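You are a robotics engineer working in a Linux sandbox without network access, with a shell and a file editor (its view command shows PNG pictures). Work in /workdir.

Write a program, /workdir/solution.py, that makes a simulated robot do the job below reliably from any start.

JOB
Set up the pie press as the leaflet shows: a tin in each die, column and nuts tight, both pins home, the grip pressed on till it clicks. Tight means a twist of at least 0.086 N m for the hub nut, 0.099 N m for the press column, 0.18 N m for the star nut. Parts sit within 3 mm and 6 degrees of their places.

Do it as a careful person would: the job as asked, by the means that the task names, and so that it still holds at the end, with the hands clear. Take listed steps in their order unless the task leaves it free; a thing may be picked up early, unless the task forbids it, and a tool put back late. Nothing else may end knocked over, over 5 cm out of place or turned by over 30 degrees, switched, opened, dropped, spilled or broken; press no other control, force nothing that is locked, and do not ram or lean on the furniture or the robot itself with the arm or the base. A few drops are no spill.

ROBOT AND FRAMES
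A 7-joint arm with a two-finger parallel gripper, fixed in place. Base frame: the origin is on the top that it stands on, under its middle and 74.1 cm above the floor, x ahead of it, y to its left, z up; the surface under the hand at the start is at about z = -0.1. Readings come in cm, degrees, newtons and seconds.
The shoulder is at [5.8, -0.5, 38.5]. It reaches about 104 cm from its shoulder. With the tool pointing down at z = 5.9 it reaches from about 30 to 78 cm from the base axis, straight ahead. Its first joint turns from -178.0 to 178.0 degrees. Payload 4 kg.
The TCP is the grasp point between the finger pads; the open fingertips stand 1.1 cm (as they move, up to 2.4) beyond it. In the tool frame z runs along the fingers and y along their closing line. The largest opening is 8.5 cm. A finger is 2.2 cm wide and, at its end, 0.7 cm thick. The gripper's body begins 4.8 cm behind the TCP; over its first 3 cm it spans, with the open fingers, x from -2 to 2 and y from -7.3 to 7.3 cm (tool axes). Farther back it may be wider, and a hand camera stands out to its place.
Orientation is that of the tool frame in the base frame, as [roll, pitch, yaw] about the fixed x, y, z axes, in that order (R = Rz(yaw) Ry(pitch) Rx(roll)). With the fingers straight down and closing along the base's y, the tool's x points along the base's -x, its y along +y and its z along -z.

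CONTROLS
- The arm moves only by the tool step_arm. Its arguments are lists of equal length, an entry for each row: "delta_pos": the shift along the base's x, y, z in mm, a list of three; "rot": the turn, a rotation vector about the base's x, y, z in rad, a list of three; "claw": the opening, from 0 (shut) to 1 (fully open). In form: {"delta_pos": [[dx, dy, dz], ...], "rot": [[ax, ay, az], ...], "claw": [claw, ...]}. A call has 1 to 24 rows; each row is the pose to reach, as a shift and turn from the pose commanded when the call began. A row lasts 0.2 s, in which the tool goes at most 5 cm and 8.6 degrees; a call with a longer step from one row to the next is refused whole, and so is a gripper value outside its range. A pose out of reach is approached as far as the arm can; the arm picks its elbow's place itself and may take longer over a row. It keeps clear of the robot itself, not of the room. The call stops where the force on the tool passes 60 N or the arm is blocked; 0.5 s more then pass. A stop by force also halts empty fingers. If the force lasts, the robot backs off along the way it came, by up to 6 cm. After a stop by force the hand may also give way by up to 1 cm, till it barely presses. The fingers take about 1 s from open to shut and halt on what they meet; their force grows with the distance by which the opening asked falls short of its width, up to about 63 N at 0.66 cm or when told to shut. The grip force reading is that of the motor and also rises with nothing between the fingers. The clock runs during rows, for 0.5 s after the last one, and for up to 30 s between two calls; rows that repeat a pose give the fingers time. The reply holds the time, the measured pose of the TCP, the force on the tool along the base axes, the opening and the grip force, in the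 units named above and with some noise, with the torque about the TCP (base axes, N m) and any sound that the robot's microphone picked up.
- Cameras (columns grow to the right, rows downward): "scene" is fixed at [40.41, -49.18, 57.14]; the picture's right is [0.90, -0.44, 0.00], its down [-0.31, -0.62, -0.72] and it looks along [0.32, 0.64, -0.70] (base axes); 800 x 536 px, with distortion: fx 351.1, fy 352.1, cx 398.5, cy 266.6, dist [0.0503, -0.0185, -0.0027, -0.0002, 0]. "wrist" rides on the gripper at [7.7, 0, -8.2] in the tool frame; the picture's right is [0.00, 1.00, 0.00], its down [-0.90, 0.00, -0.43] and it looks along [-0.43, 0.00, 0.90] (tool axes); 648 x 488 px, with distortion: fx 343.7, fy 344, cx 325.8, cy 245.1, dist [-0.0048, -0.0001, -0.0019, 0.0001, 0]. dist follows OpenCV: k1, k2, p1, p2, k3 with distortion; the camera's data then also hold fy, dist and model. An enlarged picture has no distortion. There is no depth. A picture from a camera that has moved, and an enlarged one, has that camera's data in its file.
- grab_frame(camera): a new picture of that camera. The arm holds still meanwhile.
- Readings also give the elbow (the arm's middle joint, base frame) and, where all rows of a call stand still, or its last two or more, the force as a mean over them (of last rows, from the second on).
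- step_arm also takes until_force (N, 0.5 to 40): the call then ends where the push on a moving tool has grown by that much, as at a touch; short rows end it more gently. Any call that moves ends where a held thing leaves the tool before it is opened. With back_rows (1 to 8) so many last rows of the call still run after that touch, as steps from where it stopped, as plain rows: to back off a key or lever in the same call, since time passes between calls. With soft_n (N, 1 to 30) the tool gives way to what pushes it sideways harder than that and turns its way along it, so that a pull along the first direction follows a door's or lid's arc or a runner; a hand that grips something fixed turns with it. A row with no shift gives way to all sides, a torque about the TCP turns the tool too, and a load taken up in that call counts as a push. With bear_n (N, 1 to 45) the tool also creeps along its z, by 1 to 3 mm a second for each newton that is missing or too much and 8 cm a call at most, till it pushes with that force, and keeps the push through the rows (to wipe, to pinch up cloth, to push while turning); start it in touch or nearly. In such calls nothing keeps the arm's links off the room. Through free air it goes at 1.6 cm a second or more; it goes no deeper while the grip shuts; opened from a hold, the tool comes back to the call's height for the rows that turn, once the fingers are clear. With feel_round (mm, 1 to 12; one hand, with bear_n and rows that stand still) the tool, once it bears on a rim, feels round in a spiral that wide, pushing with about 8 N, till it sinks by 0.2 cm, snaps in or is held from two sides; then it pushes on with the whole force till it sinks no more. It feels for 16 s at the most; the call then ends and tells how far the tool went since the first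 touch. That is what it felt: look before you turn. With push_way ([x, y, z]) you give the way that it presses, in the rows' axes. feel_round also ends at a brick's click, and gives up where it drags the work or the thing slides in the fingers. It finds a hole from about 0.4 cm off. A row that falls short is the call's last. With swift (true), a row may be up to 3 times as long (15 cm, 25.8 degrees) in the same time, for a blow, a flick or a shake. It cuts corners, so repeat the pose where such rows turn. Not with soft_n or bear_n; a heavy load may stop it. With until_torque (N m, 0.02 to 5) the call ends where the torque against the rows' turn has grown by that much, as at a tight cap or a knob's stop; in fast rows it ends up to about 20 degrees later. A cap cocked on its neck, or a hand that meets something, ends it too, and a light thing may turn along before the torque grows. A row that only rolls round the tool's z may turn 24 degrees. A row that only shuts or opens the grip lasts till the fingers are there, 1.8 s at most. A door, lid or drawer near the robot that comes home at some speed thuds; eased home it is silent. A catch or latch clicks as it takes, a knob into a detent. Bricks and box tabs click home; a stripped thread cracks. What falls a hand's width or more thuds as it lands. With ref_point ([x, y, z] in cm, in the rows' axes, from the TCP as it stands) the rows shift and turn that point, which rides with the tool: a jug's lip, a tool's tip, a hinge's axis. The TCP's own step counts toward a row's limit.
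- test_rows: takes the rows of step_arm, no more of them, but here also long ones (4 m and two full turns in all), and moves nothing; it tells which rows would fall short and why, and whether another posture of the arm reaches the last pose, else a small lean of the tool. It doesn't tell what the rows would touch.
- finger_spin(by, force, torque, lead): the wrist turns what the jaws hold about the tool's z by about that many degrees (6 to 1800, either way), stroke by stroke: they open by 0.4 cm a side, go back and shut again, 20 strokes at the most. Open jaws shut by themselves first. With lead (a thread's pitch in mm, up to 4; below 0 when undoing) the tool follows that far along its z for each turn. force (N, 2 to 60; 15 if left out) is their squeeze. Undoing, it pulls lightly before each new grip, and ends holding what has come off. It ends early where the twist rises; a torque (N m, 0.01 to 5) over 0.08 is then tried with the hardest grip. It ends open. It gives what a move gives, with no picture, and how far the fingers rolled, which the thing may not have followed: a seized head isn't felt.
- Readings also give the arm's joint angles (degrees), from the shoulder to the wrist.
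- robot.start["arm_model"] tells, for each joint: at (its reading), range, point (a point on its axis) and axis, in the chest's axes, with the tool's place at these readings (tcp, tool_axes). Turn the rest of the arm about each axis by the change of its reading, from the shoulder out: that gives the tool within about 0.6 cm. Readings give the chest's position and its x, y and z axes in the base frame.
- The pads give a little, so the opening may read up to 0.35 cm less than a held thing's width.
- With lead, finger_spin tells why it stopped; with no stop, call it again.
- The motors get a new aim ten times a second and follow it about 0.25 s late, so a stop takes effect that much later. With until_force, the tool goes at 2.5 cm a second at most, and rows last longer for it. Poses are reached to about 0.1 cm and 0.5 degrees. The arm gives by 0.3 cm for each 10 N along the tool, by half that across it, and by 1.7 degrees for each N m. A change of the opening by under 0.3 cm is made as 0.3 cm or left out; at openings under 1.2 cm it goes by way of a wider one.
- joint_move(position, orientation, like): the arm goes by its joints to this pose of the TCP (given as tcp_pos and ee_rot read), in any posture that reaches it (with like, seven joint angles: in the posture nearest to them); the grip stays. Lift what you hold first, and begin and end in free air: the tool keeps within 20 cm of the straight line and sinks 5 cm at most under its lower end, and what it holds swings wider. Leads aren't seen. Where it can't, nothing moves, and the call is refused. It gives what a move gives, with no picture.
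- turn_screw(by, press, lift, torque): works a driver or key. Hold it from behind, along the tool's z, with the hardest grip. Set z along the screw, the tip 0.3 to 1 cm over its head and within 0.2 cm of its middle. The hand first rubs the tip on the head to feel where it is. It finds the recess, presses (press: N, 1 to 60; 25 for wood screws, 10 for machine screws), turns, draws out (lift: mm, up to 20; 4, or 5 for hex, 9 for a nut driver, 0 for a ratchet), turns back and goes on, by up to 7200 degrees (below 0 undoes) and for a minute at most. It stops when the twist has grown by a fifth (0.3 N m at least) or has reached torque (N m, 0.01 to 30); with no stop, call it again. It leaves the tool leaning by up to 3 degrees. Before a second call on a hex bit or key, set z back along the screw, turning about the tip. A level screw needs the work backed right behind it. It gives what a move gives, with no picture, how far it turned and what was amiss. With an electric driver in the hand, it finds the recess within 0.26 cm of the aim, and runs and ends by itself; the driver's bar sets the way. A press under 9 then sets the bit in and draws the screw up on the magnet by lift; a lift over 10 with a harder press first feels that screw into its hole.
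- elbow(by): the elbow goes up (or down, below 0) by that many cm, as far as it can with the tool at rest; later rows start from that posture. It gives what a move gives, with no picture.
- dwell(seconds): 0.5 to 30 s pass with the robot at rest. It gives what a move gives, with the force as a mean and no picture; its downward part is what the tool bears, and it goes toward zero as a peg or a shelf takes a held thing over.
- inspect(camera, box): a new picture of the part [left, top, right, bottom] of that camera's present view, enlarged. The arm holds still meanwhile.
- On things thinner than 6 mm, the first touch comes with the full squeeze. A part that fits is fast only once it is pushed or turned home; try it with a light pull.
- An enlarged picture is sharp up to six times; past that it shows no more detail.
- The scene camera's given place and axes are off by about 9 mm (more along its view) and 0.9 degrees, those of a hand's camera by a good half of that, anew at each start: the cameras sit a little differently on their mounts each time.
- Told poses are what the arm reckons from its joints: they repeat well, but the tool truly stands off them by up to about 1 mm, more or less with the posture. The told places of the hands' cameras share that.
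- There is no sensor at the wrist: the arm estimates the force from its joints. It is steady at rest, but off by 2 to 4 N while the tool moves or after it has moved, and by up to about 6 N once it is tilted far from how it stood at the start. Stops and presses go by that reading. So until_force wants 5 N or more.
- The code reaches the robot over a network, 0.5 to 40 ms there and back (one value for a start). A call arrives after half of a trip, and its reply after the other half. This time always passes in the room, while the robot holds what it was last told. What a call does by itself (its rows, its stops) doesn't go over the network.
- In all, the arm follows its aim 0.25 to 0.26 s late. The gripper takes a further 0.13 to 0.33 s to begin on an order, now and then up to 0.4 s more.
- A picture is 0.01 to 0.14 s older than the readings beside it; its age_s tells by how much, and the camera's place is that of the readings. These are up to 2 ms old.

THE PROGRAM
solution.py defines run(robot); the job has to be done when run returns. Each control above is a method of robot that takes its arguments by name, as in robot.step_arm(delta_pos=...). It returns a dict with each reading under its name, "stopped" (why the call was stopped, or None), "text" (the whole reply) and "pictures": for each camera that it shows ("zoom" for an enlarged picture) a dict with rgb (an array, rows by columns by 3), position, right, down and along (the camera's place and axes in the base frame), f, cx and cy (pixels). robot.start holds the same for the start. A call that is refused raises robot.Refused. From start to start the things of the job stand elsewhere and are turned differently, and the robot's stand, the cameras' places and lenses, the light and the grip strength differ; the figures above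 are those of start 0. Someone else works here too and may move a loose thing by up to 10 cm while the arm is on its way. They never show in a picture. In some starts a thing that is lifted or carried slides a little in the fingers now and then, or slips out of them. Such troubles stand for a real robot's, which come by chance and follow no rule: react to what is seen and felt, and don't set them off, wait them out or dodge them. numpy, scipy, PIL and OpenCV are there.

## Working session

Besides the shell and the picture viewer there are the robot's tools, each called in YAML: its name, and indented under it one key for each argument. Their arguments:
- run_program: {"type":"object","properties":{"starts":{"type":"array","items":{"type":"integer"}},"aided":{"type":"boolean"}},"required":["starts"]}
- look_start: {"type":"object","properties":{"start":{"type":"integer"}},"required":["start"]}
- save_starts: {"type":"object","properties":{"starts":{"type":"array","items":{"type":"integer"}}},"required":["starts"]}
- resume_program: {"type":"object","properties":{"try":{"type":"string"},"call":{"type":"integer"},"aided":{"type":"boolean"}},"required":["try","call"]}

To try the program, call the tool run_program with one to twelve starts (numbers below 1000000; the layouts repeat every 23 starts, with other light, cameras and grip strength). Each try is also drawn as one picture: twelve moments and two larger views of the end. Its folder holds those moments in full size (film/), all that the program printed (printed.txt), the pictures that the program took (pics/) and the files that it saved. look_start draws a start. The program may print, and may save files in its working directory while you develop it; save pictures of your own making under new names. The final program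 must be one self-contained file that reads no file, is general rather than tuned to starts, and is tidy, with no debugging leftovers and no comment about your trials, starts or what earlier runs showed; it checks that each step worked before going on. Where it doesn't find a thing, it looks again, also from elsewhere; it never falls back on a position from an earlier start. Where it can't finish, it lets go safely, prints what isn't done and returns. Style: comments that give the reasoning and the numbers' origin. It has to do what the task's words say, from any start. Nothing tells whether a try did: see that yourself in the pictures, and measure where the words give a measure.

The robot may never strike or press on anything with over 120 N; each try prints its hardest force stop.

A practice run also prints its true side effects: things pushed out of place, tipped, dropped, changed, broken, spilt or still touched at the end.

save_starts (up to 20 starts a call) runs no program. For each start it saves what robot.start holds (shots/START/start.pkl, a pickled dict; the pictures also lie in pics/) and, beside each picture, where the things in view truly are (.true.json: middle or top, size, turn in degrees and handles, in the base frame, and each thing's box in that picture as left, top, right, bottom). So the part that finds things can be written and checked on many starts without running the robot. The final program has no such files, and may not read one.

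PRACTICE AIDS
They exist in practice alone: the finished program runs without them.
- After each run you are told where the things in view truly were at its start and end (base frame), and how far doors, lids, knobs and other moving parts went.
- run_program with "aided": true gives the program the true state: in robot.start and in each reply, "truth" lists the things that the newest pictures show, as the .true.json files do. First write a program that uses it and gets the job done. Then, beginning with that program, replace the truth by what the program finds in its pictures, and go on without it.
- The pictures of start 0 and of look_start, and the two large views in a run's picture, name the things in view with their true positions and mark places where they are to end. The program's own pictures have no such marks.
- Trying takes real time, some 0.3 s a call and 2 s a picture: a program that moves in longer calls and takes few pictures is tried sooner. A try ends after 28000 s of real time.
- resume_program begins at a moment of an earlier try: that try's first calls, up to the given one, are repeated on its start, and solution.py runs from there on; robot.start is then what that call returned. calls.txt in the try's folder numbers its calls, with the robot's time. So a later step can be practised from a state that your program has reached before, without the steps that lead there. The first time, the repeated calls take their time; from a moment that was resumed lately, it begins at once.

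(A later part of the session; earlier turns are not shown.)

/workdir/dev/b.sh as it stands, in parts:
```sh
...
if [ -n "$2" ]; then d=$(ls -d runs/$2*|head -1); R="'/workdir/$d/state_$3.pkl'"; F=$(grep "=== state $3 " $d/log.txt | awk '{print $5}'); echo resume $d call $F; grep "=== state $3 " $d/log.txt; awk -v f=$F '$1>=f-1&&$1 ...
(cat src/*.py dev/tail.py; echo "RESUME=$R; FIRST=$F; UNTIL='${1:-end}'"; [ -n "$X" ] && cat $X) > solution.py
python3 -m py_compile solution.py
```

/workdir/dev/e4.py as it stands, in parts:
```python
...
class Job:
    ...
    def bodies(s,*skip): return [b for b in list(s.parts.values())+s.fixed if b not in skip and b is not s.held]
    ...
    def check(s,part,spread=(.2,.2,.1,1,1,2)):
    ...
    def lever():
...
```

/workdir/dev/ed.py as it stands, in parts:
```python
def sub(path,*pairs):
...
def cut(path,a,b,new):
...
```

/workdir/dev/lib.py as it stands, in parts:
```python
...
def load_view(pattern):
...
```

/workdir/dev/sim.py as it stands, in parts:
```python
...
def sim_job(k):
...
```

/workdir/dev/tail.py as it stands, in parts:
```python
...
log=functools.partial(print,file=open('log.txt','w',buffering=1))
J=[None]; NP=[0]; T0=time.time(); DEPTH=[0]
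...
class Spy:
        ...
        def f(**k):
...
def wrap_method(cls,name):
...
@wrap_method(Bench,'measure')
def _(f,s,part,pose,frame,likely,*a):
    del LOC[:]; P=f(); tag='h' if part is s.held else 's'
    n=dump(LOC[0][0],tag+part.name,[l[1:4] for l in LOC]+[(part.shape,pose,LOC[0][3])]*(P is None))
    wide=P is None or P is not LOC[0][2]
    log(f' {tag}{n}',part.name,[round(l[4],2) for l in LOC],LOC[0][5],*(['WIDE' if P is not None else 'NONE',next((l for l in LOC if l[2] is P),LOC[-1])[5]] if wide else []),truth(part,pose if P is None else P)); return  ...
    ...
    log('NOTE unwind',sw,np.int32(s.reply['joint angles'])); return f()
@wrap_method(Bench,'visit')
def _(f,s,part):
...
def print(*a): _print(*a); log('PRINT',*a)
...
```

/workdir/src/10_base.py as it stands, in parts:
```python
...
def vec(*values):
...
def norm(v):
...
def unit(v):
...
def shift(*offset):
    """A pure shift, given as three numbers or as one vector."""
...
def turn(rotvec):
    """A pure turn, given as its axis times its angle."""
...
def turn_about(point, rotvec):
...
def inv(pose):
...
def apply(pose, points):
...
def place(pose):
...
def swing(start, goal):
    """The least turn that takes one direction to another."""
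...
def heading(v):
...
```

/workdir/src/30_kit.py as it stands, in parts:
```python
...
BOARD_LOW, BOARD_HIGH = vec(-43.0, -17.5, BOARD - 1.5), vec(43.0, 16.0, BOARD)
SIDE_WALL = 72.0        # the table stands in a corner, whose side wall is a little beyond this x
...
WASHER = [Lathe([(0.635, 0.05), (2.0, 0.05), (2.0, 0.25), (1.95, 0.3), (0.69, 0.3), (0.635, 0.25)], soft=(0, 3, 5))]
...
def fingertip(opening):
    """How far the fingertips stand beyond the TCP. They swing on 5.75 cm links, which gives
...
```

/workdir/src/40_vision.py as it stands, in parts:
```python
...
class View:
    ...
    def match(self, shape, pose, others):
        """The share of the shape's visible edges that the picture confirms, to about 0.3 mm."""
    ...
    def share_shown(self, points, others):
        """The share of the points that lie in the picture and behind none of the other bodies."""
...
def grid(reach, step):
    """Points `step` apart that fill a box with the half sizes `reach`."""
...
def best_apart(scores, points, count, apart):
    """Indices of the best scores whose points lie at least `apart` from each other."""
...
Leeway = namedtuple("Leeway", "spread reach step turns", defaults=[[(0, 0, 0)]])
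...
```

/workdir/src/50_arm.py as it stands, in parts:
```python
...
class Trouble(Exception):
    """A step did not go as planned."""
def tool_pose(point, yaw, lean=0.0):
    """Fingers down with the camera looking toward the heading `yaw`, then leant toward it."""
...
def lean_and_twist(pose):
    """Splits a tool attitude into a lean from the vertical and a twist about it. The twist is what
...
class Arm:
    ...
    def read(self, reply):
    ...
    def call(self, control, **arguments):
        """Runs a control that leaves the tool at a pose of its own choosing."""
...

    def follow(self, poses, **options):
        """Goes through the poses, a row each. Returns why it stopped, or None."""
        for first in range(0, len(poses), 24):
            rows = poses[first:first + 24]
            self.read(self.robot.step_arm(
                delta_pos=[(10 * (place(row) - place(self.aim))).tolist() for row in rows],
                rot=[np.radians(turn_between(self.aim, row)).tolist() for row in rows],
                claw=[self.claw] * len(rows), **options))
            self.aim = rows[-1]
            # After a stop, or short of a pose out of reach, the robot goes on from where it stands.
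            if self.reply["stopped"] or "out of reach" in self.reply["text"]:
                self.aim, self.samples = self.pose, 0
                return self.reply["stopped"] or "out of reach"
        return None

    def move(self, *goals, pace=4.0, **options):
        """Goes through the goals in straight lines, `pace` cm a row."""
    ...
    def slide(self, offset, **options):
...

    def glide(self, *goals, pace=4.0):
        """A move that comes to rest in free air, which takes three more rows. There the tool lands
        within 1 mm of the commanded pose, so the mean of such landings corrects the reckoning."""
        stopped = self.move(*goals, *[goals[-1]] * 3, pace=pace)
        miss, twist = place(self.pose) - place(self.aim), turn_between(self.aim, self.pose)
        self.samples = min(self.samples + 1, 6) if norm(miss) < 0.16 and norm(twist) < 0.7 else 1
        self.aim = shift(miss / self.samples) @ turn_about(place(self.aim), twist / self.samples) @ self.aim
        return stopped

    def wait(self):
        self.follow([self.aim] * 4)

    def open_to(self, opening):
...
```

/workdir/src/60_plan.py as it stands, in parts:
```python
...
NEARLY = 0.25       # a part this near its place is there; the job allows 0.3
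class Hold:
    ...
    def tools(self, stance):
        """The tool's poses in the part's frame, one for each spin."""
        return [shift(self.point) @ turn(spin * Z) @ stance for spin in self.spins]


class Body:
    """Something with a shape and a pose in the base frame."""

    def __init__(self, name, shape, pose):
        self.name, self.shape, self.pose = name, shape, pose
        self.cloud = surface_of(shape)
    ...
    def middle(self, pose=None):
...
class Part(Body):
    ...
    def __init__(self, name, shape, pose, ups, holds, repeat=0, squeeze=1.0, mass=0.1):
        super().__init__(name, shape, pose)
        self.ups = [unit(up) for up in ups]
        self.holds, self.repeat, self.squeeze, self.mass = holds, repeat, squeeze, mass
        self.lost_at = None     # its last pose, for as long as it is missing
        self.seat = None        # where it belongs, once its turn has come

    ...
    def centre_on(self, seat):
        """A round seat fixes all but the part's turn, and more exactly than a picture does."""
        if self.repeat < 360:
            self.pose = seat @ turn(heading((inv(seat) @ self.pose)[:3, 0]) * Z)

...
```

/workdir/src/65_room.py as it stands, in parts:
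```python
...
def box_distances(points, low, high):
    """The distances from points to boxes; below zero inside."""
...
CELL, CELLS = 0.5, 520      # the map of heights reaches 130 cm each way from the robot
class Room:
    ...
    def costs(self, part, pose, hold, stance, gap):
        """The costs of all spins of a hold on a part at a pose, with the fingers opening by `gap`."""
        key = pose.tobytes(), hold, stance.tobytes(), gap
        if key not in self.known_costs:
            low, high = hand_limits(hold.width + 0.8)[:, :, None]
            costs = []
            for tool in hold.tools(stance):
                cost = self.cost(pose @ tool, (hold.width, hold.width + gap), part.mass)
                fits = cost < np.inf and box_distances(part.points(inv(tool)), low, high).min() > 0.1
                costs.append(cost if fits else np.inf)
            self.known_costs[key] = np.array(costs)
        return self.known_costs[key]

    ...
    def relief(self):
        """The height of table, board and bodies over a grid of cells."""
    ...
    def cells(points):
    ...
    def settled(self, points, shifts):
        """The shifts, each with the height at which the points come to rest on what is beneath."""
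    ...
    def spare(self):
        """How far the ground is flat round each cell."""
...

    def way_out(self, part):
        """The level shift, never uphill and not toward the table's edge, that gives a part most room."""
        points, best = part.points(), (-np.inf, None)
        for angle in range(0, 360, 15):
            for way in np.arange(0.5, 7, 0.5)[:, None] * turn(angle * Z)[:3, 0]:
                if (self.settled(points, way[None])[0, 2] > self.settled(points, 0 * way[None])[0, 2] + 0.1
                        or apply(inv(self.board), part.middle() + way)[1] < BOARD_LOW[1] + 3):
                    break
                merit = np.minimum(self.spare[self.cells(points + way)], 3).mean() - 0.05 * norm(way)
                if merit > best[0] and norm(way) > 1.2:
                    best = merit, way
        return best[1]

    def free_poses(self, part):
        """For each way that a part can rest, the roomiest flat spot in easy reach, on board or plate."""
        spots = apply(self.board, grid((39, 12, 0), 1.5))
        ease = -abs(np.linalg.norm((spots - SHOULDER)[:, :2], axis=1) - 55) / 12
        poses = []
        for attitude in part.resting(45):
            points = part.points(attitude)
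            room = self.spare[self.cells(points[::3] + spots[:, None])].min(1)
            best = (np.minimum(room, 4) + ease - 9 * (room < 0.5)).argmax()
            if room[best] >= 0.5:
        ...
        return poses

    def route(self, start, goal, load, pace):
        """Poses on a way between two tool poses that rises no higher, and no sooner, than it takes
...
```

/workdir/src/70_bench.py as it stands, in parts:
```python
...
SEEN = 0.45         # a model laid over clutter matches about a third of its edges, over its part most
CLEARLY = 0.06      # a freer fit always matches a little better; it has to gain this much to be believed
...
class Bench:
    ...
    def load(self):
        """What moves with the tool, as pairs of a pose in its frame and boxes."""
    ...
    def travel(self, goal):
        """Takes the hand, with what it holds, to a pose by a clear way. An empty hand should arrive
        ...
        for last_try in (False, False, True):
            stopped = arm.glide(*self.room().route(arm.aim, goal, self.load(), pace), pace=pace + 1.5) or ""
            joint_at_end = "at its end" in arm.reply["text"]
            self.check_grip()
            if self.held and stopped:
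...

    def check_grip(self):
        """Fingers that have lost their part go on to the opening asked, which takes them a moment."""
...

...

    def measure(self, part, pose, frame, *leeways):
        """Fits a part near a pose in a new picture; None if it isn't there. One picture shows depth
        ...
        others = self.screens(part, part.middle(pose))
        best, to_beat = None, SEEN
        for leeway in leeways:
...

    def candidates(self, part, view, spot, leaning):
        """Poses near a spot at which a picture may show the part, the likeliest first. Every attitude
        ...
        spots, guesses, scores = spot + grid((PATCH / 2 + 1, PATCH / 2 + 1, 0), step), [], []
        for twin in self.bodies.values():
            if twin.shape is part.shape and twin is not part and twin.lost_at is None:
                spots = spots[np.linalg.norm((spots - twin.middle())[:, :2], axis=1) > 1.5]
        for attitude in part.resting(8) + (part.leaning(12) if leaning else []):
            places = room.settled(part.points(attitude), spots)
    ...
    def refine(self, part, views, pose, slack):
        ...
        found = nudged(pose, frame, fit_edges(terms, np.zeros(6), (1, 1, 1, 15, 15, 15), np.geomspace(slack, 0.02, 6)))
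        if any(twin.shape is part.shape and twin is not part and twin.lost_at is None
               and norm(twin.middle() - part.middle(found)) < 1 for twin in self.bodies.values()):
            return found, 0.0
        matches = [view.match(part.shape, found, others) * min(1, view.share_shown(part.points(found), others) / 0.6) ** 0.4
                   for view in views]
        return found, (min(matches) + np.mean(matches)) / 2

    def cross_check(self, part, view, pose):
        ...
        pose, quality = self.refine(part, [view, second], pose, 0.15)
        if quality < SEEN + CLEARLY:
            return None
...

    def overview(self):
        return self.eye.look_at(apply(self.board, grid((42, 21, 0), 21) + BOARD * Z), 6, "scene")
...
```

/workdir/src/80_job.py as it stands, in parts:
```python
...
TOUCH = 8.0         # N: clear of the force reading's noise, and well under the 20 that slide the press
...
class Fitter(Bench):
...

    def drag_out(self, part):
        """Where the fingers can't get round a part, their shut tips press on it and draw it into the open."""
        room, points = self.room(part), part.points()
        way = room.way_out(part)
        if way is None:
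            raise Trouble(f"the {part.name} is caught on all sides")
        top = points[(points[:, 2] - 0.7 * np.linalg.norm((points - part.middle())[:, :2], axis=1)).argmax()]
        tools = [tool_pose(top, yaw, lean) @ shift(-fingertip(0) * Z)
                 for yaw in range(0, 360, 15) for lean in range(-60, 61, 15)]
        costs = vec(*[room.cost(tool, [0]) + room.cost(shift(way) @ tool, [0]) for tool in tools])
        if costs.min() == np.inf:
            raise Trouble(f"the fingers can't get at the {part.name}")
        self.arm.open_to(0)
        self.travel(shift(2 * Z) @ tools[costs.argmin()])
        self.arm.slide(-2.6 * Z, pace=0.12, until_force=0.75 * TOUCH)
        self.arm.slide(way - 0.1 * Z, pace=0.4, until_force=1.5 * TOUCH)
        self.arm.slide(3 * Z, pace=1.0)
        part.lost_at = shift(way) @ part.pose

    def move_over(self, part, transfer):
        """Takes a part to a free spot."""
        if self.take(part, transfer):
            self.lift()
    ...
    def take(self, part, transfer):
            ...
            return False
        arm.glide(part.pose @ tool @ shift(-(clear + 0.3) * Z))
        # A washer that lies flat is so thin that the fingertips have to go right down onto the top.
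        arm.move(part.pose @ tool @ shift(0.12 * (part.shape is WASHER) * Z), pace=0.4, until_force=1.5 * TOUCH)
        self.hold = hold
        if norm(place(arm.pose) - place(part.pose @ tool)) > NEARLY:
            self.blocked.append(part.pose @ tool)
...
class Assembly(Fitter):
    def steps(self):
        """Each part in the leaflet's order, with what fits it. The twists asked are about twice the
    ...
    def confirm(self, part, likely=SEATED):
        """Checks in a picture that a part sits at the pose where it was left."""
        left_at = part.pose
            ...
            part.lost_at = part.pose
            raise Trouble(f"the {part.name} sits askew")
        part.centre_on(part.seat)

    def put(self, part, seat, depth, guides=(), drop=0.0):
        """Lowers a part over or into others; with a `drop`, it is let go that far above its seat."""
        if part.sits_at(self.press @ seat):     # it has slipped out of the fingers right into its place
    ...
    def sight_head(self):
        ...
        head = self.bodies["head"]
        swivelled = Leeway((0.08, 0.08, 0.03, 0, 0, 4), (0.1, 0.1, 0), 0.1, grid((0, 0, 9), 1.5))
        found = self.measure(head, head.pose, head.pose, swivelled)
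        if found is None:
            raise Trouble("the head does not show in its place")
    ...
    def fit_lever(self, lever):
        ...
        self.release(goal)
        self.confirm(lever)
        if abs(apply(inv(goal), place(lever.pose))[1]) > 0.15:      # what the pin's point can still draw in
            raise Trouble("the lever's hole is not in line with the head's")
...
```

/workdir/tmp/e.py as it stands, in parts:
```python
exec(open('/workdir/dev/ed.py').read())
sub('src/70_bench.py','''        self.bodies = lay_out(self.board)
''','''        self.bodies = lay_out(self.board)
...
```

```bash
cd /workdir && python3 - <<'E'
exec(open('dev/ed.py').read())
# arm: calls of adjustable length
sub('src/50_arm.py',
'''    def follow(self, poses, **options):
        """Goes through the poses, a row each. Returns why it stopped, or None."""
        for first in range(0, len(poses), 24):
            rows = poses[first:first + 24]
''','''    def follow(self, poses, rows_at_once=lambda: 24, **options):
        """Goes through the poses, a row each. Returns why it stopped, or None."""
        while poses:
            count = rows_at_once()
            rows, poses = poses[:count], poses[count:]
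''',
"def glide(self, *goals, pace=4.0):","def glide(self, *goals, **options):",
"stopped = self.move(*goals, *[goals[-1]] * 3, pace=pace)","stopped = self.move(*goals, *[goals[-1]] * 3, **options)",
'''    def wait(self):''','''    def wipe(self, offset, force):
        """Slides while it bears down with a force, at whatever height that takes."""
        self.slide(offset, pace=0.15, bear_n=force, push_way=[0, 0, -1])
        self.aim, self.samples = self.pose, 0

    def wait(self):''')
sub('src/60_plan.py',
"""        self.lost_at = None     #""","""        self.kind = name.rstrip(" 1234").split()[-1]    # parts of a kind can be taken for each other
        self.lost_at = None     #""",
"""        if self.repeat < 360:
            self.pose = seat""","""        self.pose = seat""",
'''for spin in self.spins]
''','''for spin in self.spins]

    def depth(self, points):
        """How far inside the pads' edges a part's points, given in the tool frame, touch both pads."""
        x, y, z = points.T
        inside = np.minimum(1.1 - abs(x), fingertip(self.width) - z)
        return min(inside[side * y > self.width / 2 - 0.25].max(initial=0) for side in (-1, 1))
''')
sub('src/65_room.py',
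"""                fits = cost < np.inf and box_distances(part.points(inv(tool)), low, high).min() > 0.1
                costs.append(cost if fits else np.inf)
""","""                if cost < np.inf:
                    points = part.points(inv(tool))
                    if hold.depth(points) < 0.15 or box_distances(points, low, high).min() < 0.1:
                        cost = np.inf
                costs.append(cost)
""")
cut('src/65_room.py','    def way_out','    def free_poses','''    def laid_flat(self, part, pose):
        """A measured pose, or the one next to it in which the part lies flat on what is beneath. A thin
        part can only be pinched if its height is exact, and what it lies on tells that best."""
        spun = pose if part.repeat else pose @ turn(heading(pose[2, :3]) * Z)
        for up in part.ups:
            flat = turn_about(part.middle(pose), swing(spun[:3, :3] @ up, Z)) @ pose
            # The map's cells are coarse, so a wall right beside the part may seem to be under it.
            rise = min(self.settled(part.points(flat), grid((CELL, CELL, 0), CELL))[:, 2], key=abs)
            if abs(part.points(flat) + rise * Z - part.points(pose)).max() < 0.35:
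                return shift(rise * Z) @ flat
        return pose

    def way_out(self, part):
        """The level direction that leads to most room for a part, through nothing and not off the
        table. A part that is caught on all sides is tipped in a hollow, and has to go back upright."""
        def overlap(way):
            return np.maximum(self.relief[self.cells(points + way)] - points[:, 2] - NEARLY, 0).mean()

        points, best = part.points(), (-np.inf, -part.pose[:3, 2] * (X + Y))
        for angle in range(0, 360, 15):
            for way in np.arange(0.5, 5, 0.5)[:, None] * turn(angle * Z)[:3, 0]:
                if overlap(way) > overlap(0) + 0.01 or apply(inv(self.board), part.middle() + way)[1] < BOARD_LOW[1] + 1:
                    break
                merit = np.minimum(self.spare[self.cells(points + way)], 3).mean() - 0.1 * norm(way) - 5 * overlap(way)
                if merit > best[0] and norm(way) > 1.2:
                    best = merit, way
        return unit(best[1])

''')
sub('src/70_bench.py',
"""            stopped = arm.glide(*self.room().route(arm.aim, goal, self.load(), pace), pace=pace + 1.5) or ""
""","""            route = self.room().route(arm.aim, goal, self.load(), pace)
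            stopped = arm.glide(*route, pace=pace + 1.5, rows_at_once=self.mind_elbow) or ""
""",
'''    def check_grip(self):''','''    def elbow_room(self):
        elbow = vec(*self.arm.reply["elbow"])
        return min(SIDE_WALL - apply(inv(self.board), elbow)[0],
                   *(np.linalg.norm(body.points() - elbow, axis=1).min() for body in self.bodies.values()))

    def mind_elbow(self):
        """When the hand leans, the arm lets its elbow drift aside by up to 2 cm a row. Raises it if
        it nears the wall or the leaflet, and tells how many rows may pass before the next check."""
        if self.elbow_room() < 14:
            with suppress(Trouble):
                self.arm.call("elbow", by=30)
        return int(np.clip(self.elbow_room() / 2, 5, 24))

    def check_grip(self):''',
"""        for twin in self.bodies.values():
            if twin.shape is part.shape and twin is not part and twin.lost_at is None:
                spots = spots[np.linalg.norm((spots - twin.middle())[:, :2], axis=1) > 1.5]
""","""        for twin in self.twins(part):
            spots = spots[np.linalg.norm((spots - twin.middle())[:, :2], axis=1) > 1.2]
""",
"""        if any(twin.shape is part.shape and twin is not part and twin.lost_at is None
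               and norm(twin.middle() - part.middle(found)) < 1 for twin in self.bodies.values()):
            return found, 0.0
        matches = [view.match(part.shape, found, others) * min(1, view.share_shown(part.points(found), others) / 0.6) ** 0.4
                   for view in views]
""","""        if any(norm(twin.middle() - part.middle(found)) < 1 for twin in self.twins(part)):
            return found, 0.0
        matches = [view.match(part.shape, found, others)
                   * min(1, view.share_shown(part.points(found), others) / 0.6) ** 0.4 for view in views]
""",
'''    def candidates(self''','''    def twins(self, part):
        """The other parts of its kind whose places are known."""
        return [other for other in self.parts if other.kind == part.kind and other is not part and other.lost_at is None]

    def candidates(self''',
"def measure(self, part, pose, frame, *leeways):","def measure(self, part, pose, frame, *leeways, to_beat=SEEN):",
"best, to_beat = None, SEEN","best = None")
cut('src/70_bench.py',"        if quality < SEEN + CLEARLY:","    def overview","""        return self.room(part).laid_flat(part, pose) if quality > SEEN + CLEARLY else None

""")
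cut('src/80_job.py',"    def drag_out","    def move_over",'''    def drag_out(self, part):
        """Where the fingers can't get round a part, their shut tips press on it and draw it toward the
        open. A round part rolls out from under them, so they start behind its top and go only 2.2 cm."""
        room, points = self.room(part), part.points()
        way, aside = 2.2 * room.way_out(part), (points - part.middle()) * (X + Y)
        merits = points[:, 2] - 0.15 * (aside * (aside + way)).sum(1)
        for top in points[best_apart(merits - merits.min(), points, 4, 0.8)]:
            # Leaning tips touch with their lower edge.
            tools = [tool_pose(top, yaw, lean) @ shift(-np.sign(lean), 0, -fingertip(0))
                     for yaw in range(0, 360, 15) for lean in (0, 5, -5, 20, -20, 35, -35, 50, -50)]
            costs = vec(*[room.cost(tool, [0]) + room.cost(shift(way) @ tool, [0]) for tool in tools])
            if costs.min() < np.inf:
                self.arm.open_to(0)
                self.travel(shift(2 * Z) @ tools[costs.argmin()])
                self.arm.slide(-2.6 * Z, pace=0.12, until_force=0.75 * TOUCH)
                self.arm.wipe(way, TOUCH)
                self.arm.slide(3 * Z, pace=0.5)
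                part.lost_at = shift(way) @ part.pose
                return
        raise Trouble(f"the fingers can't get at the {part.name}")

''')
sub('src/80_job.py',
"""        arm.glide(part.pose @ tool @ shift(-(clear + 0.3) * Z))
""","""        if hold is not part.holds[0]:
            part.pose = self.room(part).laid_flat(part, part.pose)
        arm.glide(part.pose @ tool @ shift(-(clear + 0.3) * Z))
""",
"shift(0.12 * (part.shape is WASHER) * Z)","shift(0.3 * (hold.bite < 0.1 and part.shape is WASHER) * Z)",
"if norm(place(arm.pose) - place(part.pose @ tool)) > NEARLY:","if place(inv(part.pose @ tool) @ arm.pose)[2] < -NEARLY:",
"""        swivelled = Leeway((0.08, 0.08, 0.03, 0, 0, 4), (0.1, 0.1, 0), 0.1, grid((0, 0, 9), 1.5))
        found = self.measure(head, head.pose, head.pose, swivelled)
""","""        swivelled = Leeway((0.08, 0.08, 0.03, 0.2, 0, 4), (0.1, 0.1, 0), 0.1, grid((0, 0, 9), 1.5))
        # It can't leave the column, and its dark sides show poorly, so a weaker match will do.
        found = self.measure(head, head.pose, head.pose, swivelled, to_beat=0.33)
""",
'''        """Checks in a picture that a part sits at the pose where it was left."""''',
'''        """Checks in a picture that a part sits at the pose where it was left. Returns the pose seen."""''',
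"""sits askew")
        part.centre_on(part.seat)
""","""sits askew")
        seen = part.pose
        part.centre_on(part.seat)
        return seen
""",
"""        self.confirm(lever)
""","""        lever.pose = self.confirm(lever)
""")
sub('dev/tail.py',"def _(f,s,part,pose,frame,likely,*a):","def _(f,s,part,pose,frame,likely,*a,**k):",
"@wrap_method(Bench,'visit')","""@wrap_method(Arm,'wipe')
def _(f,s,way,force):
    a=s.pose; f0=s.reply['force']; f(); log(' wipe',way@J[0].board[:3,:3],'lean',round(norm(lean_and_twist(a)[0])),'went',(place(s.pose)-place(a))@J[0].board[:3,:3],f0,s.reply['force'])
@wrap_method(Bench,'visit')""")
E
grep -n "arm.move(part.pose" src/80_job.py; timeout 500 python3 dev/p2.py 1 2>&1 | tail -30 | cut -c1-400
cat > tmp/a8.py <<'E'
exec(open('/workdir/dev/sim.py').read())
for s,name in ((138,'washer'),(144,'washer'),(140,'lever'),(143,'lever'),(145,'tin 3')):
    v,_,o=load_view(sorted(glob.glob(f'/workdir/runs/030*{s}/v*scene*'))[-1][14:]); j=sim_job(1); j.board,j.bodies,j.fixed_to_press=o.board,o.bodies,o.fixed_to_press; p=j.bodies[name]
    p.pose=j.room(p).laid_flat(p,p.pose); p.lost_at=None; print(s,name,j.room(p).way_out(p)@j.board[:3,:3],end=' ')
    try: dict(j.steps())[name](p)
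    except Trouble as e: j.out.append('FAIL '+str(e))
    print(j.out)
E
python3 tmp/a8.py
```

```text
95:        arm.move(part.pose @ tool @ shift(0.3 * (hold.bite < 0.1 and part.shape is WASHER) * Z), pace=0.4, until_force=1.5 * TOUCH)
Traceback (most recent call last):
  File "/workdir/dev/p2.py", line 5, in <module>
    j.assemble()
    ~~~~~~~~~~^^
  File "<string>", line 1769, in assemble
  File "<string>", line 1916, in fit_lever
  File "<string>", line 1893, in look_at_head
  File "<string>", line 1881, in sight_head
TypeError: sim_job.<locals>.<lambda>() got an unexpected keyword argument 'to_beat'
138 washer [-0.34  0.94  0.  ] ['washer:h1 l0>0 t-22 c6']
144 washer [-0.63  0.78  0.  ] ['washer:h1 l0>0 t-55 c6']
140 lever [0.77 0.64 0.  ] Traceback (most recent call last):
  File "/workdir/tmp/a8.py", line 5, in <module>
    try: dict(j.steps())[name](p)
         ~~~~~~~~~~~~~~~~~~~~~^^^
  File "<string>", line 1916, in fit_lever
  File "<string>", line 1893, in look_at_head
  File "<string>", line 1881, in sight_head
TypeError: sim_job.<locals>.<lambda>() got an unexpected keyword argument 'to_beat'
```

```bash
cd /workdir && ls && wc -l src/*.py && cat dev/sim.py && cat dev/b.sh
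```

```text
__pycache__
dev
old
pics
runs
shots
solution.py
src
start0
tmp
    84 src/10_base.py
   149 src/20_solids.py
    94 src/30_kit.py
   240 src/40_vision.py
   227 src/50_arm.py
   171 src/60_plan.py
   229 src/65_room.py
   343 src/70_bench.py
   456 src/80_job.py
  1993 total
# Notes (pie press)
Leaflet (tmp/leaflet.png): 1 plate; 2 column on stud; 3 sleeve on column + washer on spindle; 4 turntable; 5 hub nut + index pin;
6 four dies; 7 four tins; 8 punch in the tin next to the column; 9 head over column+punch stem; 10 lever in the head's slot + star nut;
11 pivot pin (from the index pin's side); 12 grip on the lever tang (click).
Kit layout on the board is the same in all starts; board yaw 128..143 deg, shifted; far die at the limit of reach (104 cm). Start 3 does not run.
Arm = Kinova Gen3 + Robotiq 2F-85. dev/lib0.py + dev/eN.py -> solution.py for experiments.
# kinematic stand-in for the robot, with perfect sight: exercises planning only
exec(open('/workdir/dev/lib.py').read())
class Kin(Fake):
    class Refused(Exception): pass
    def __init__(s,k):
        super().__init__(k); s.P=REST.copy(); s.w=8.5; s.t=0; s.rows=[]
    def rep(s,**k): return dict(dict(tcp_pos=place(s.P),ee_rot=Rotation.from_matrix(s.P[:3,:3]).as_euler('xyz',degrees=True),width=s.w,stopped=None,text='',heard='snap',elbow=[0,0,0],force=[0,0,0],**{'joint angles':[0]*7}),**k)
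    def step_arm(s,delta_pos,rot,claw,**o):
        P0=s.P
        for d,r in zip(delta_pos,rot):
            P=shift(np.array(d)/10)@turn_about(place(P0),np.degrees(r))@P0
            assert norm(place(P)-place(s.P))<5.01 and norm(turn_between(s.P,P))<8.6,'long row'
            s.P=P; s.rows.append(P); s.t+=.2
        s.t+=.5; s.w=claw[-1]*8.5; return s.rep()
    def joint_move(s,position,orientation,like):
        s.P=shift(position); s.P[:3,:3]=Rotation.from_euler('xyz',orientation,degrees=True).as_matrix(); return s.rep()
    def finger_spin(s,**k): return s.rep(stopped='torque asked')
def sim_job(k):
    j=Assembly(Kin(k)); j.board=press_of(k); j.bodies=lay_out(j.board); j.arm.rest(); j.bodies['leaflet']=Body('leaflet',LEAFLET,j.board@shift(-4.5,19.5,-3.25))
    j.check_grip=j.overview=lambda:0; j.measure=lambda part,pose,*a:pose
    def wd():
        try: j.travel(REST)
        except Trouble as e: j.out.append('(rest: %s)'%e)
        j.arm.rest()
    j.withdraw=wd
    off=j.offer; j.offer=lambda g,d,gs:off(g,d,[])
    tk=j.take; j.out=[]
    def take(part,tr):
        l,t=lean_and_twist(part.pose@tr.tool); l2,_=lean_and_twist(tr.end@tr.tool); j.out.append(f'{part.name}:h{part.holds.index(tr.hold)} l{norm(l):.0f}>{norm(l2):.0f} t{t:.0f} c{tr.cost:.0f}'); return tk(part,tr)
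    j.take=take
    def search(part):
        if part.lost_at is not None:
            j.out.append('drag'); part.pose=shift(j.room(part).settled(part.points(part.lost_at),np.zeros((1,3)))[0])@part.lost_at; part.lost_at=None
    j.search=search
    return j
#!/bin/bash
# b.sh [UNTIL] [RUN STATE] ; env X=extra python file.  Builds solution.py with the dev tail; prints the call to resume from.
cd /workdir; R=None; F=0
if [ -n "$2" ]; then d=$(ls -d runs/$2*|head -1); R="'/workdir/$d/state_$3.pkl'"; F=$(grep "=== state $3 " $d/log.txt | awk '{print $5}'); echo resume $d call $F; grep "=== state $3 " $d/log.txt; awk -v f=$F '$1>=f-1&&$1<=f+1' $d/calls.txt; fi
(cat src/*.py dev/tail.py; echo "RESUME=$R; FIRST=$F; UNTIL='${1:-end}'"; [ -n "$X" ] && cat $X) > solution.py
python3 -m py_compile solution.py
```

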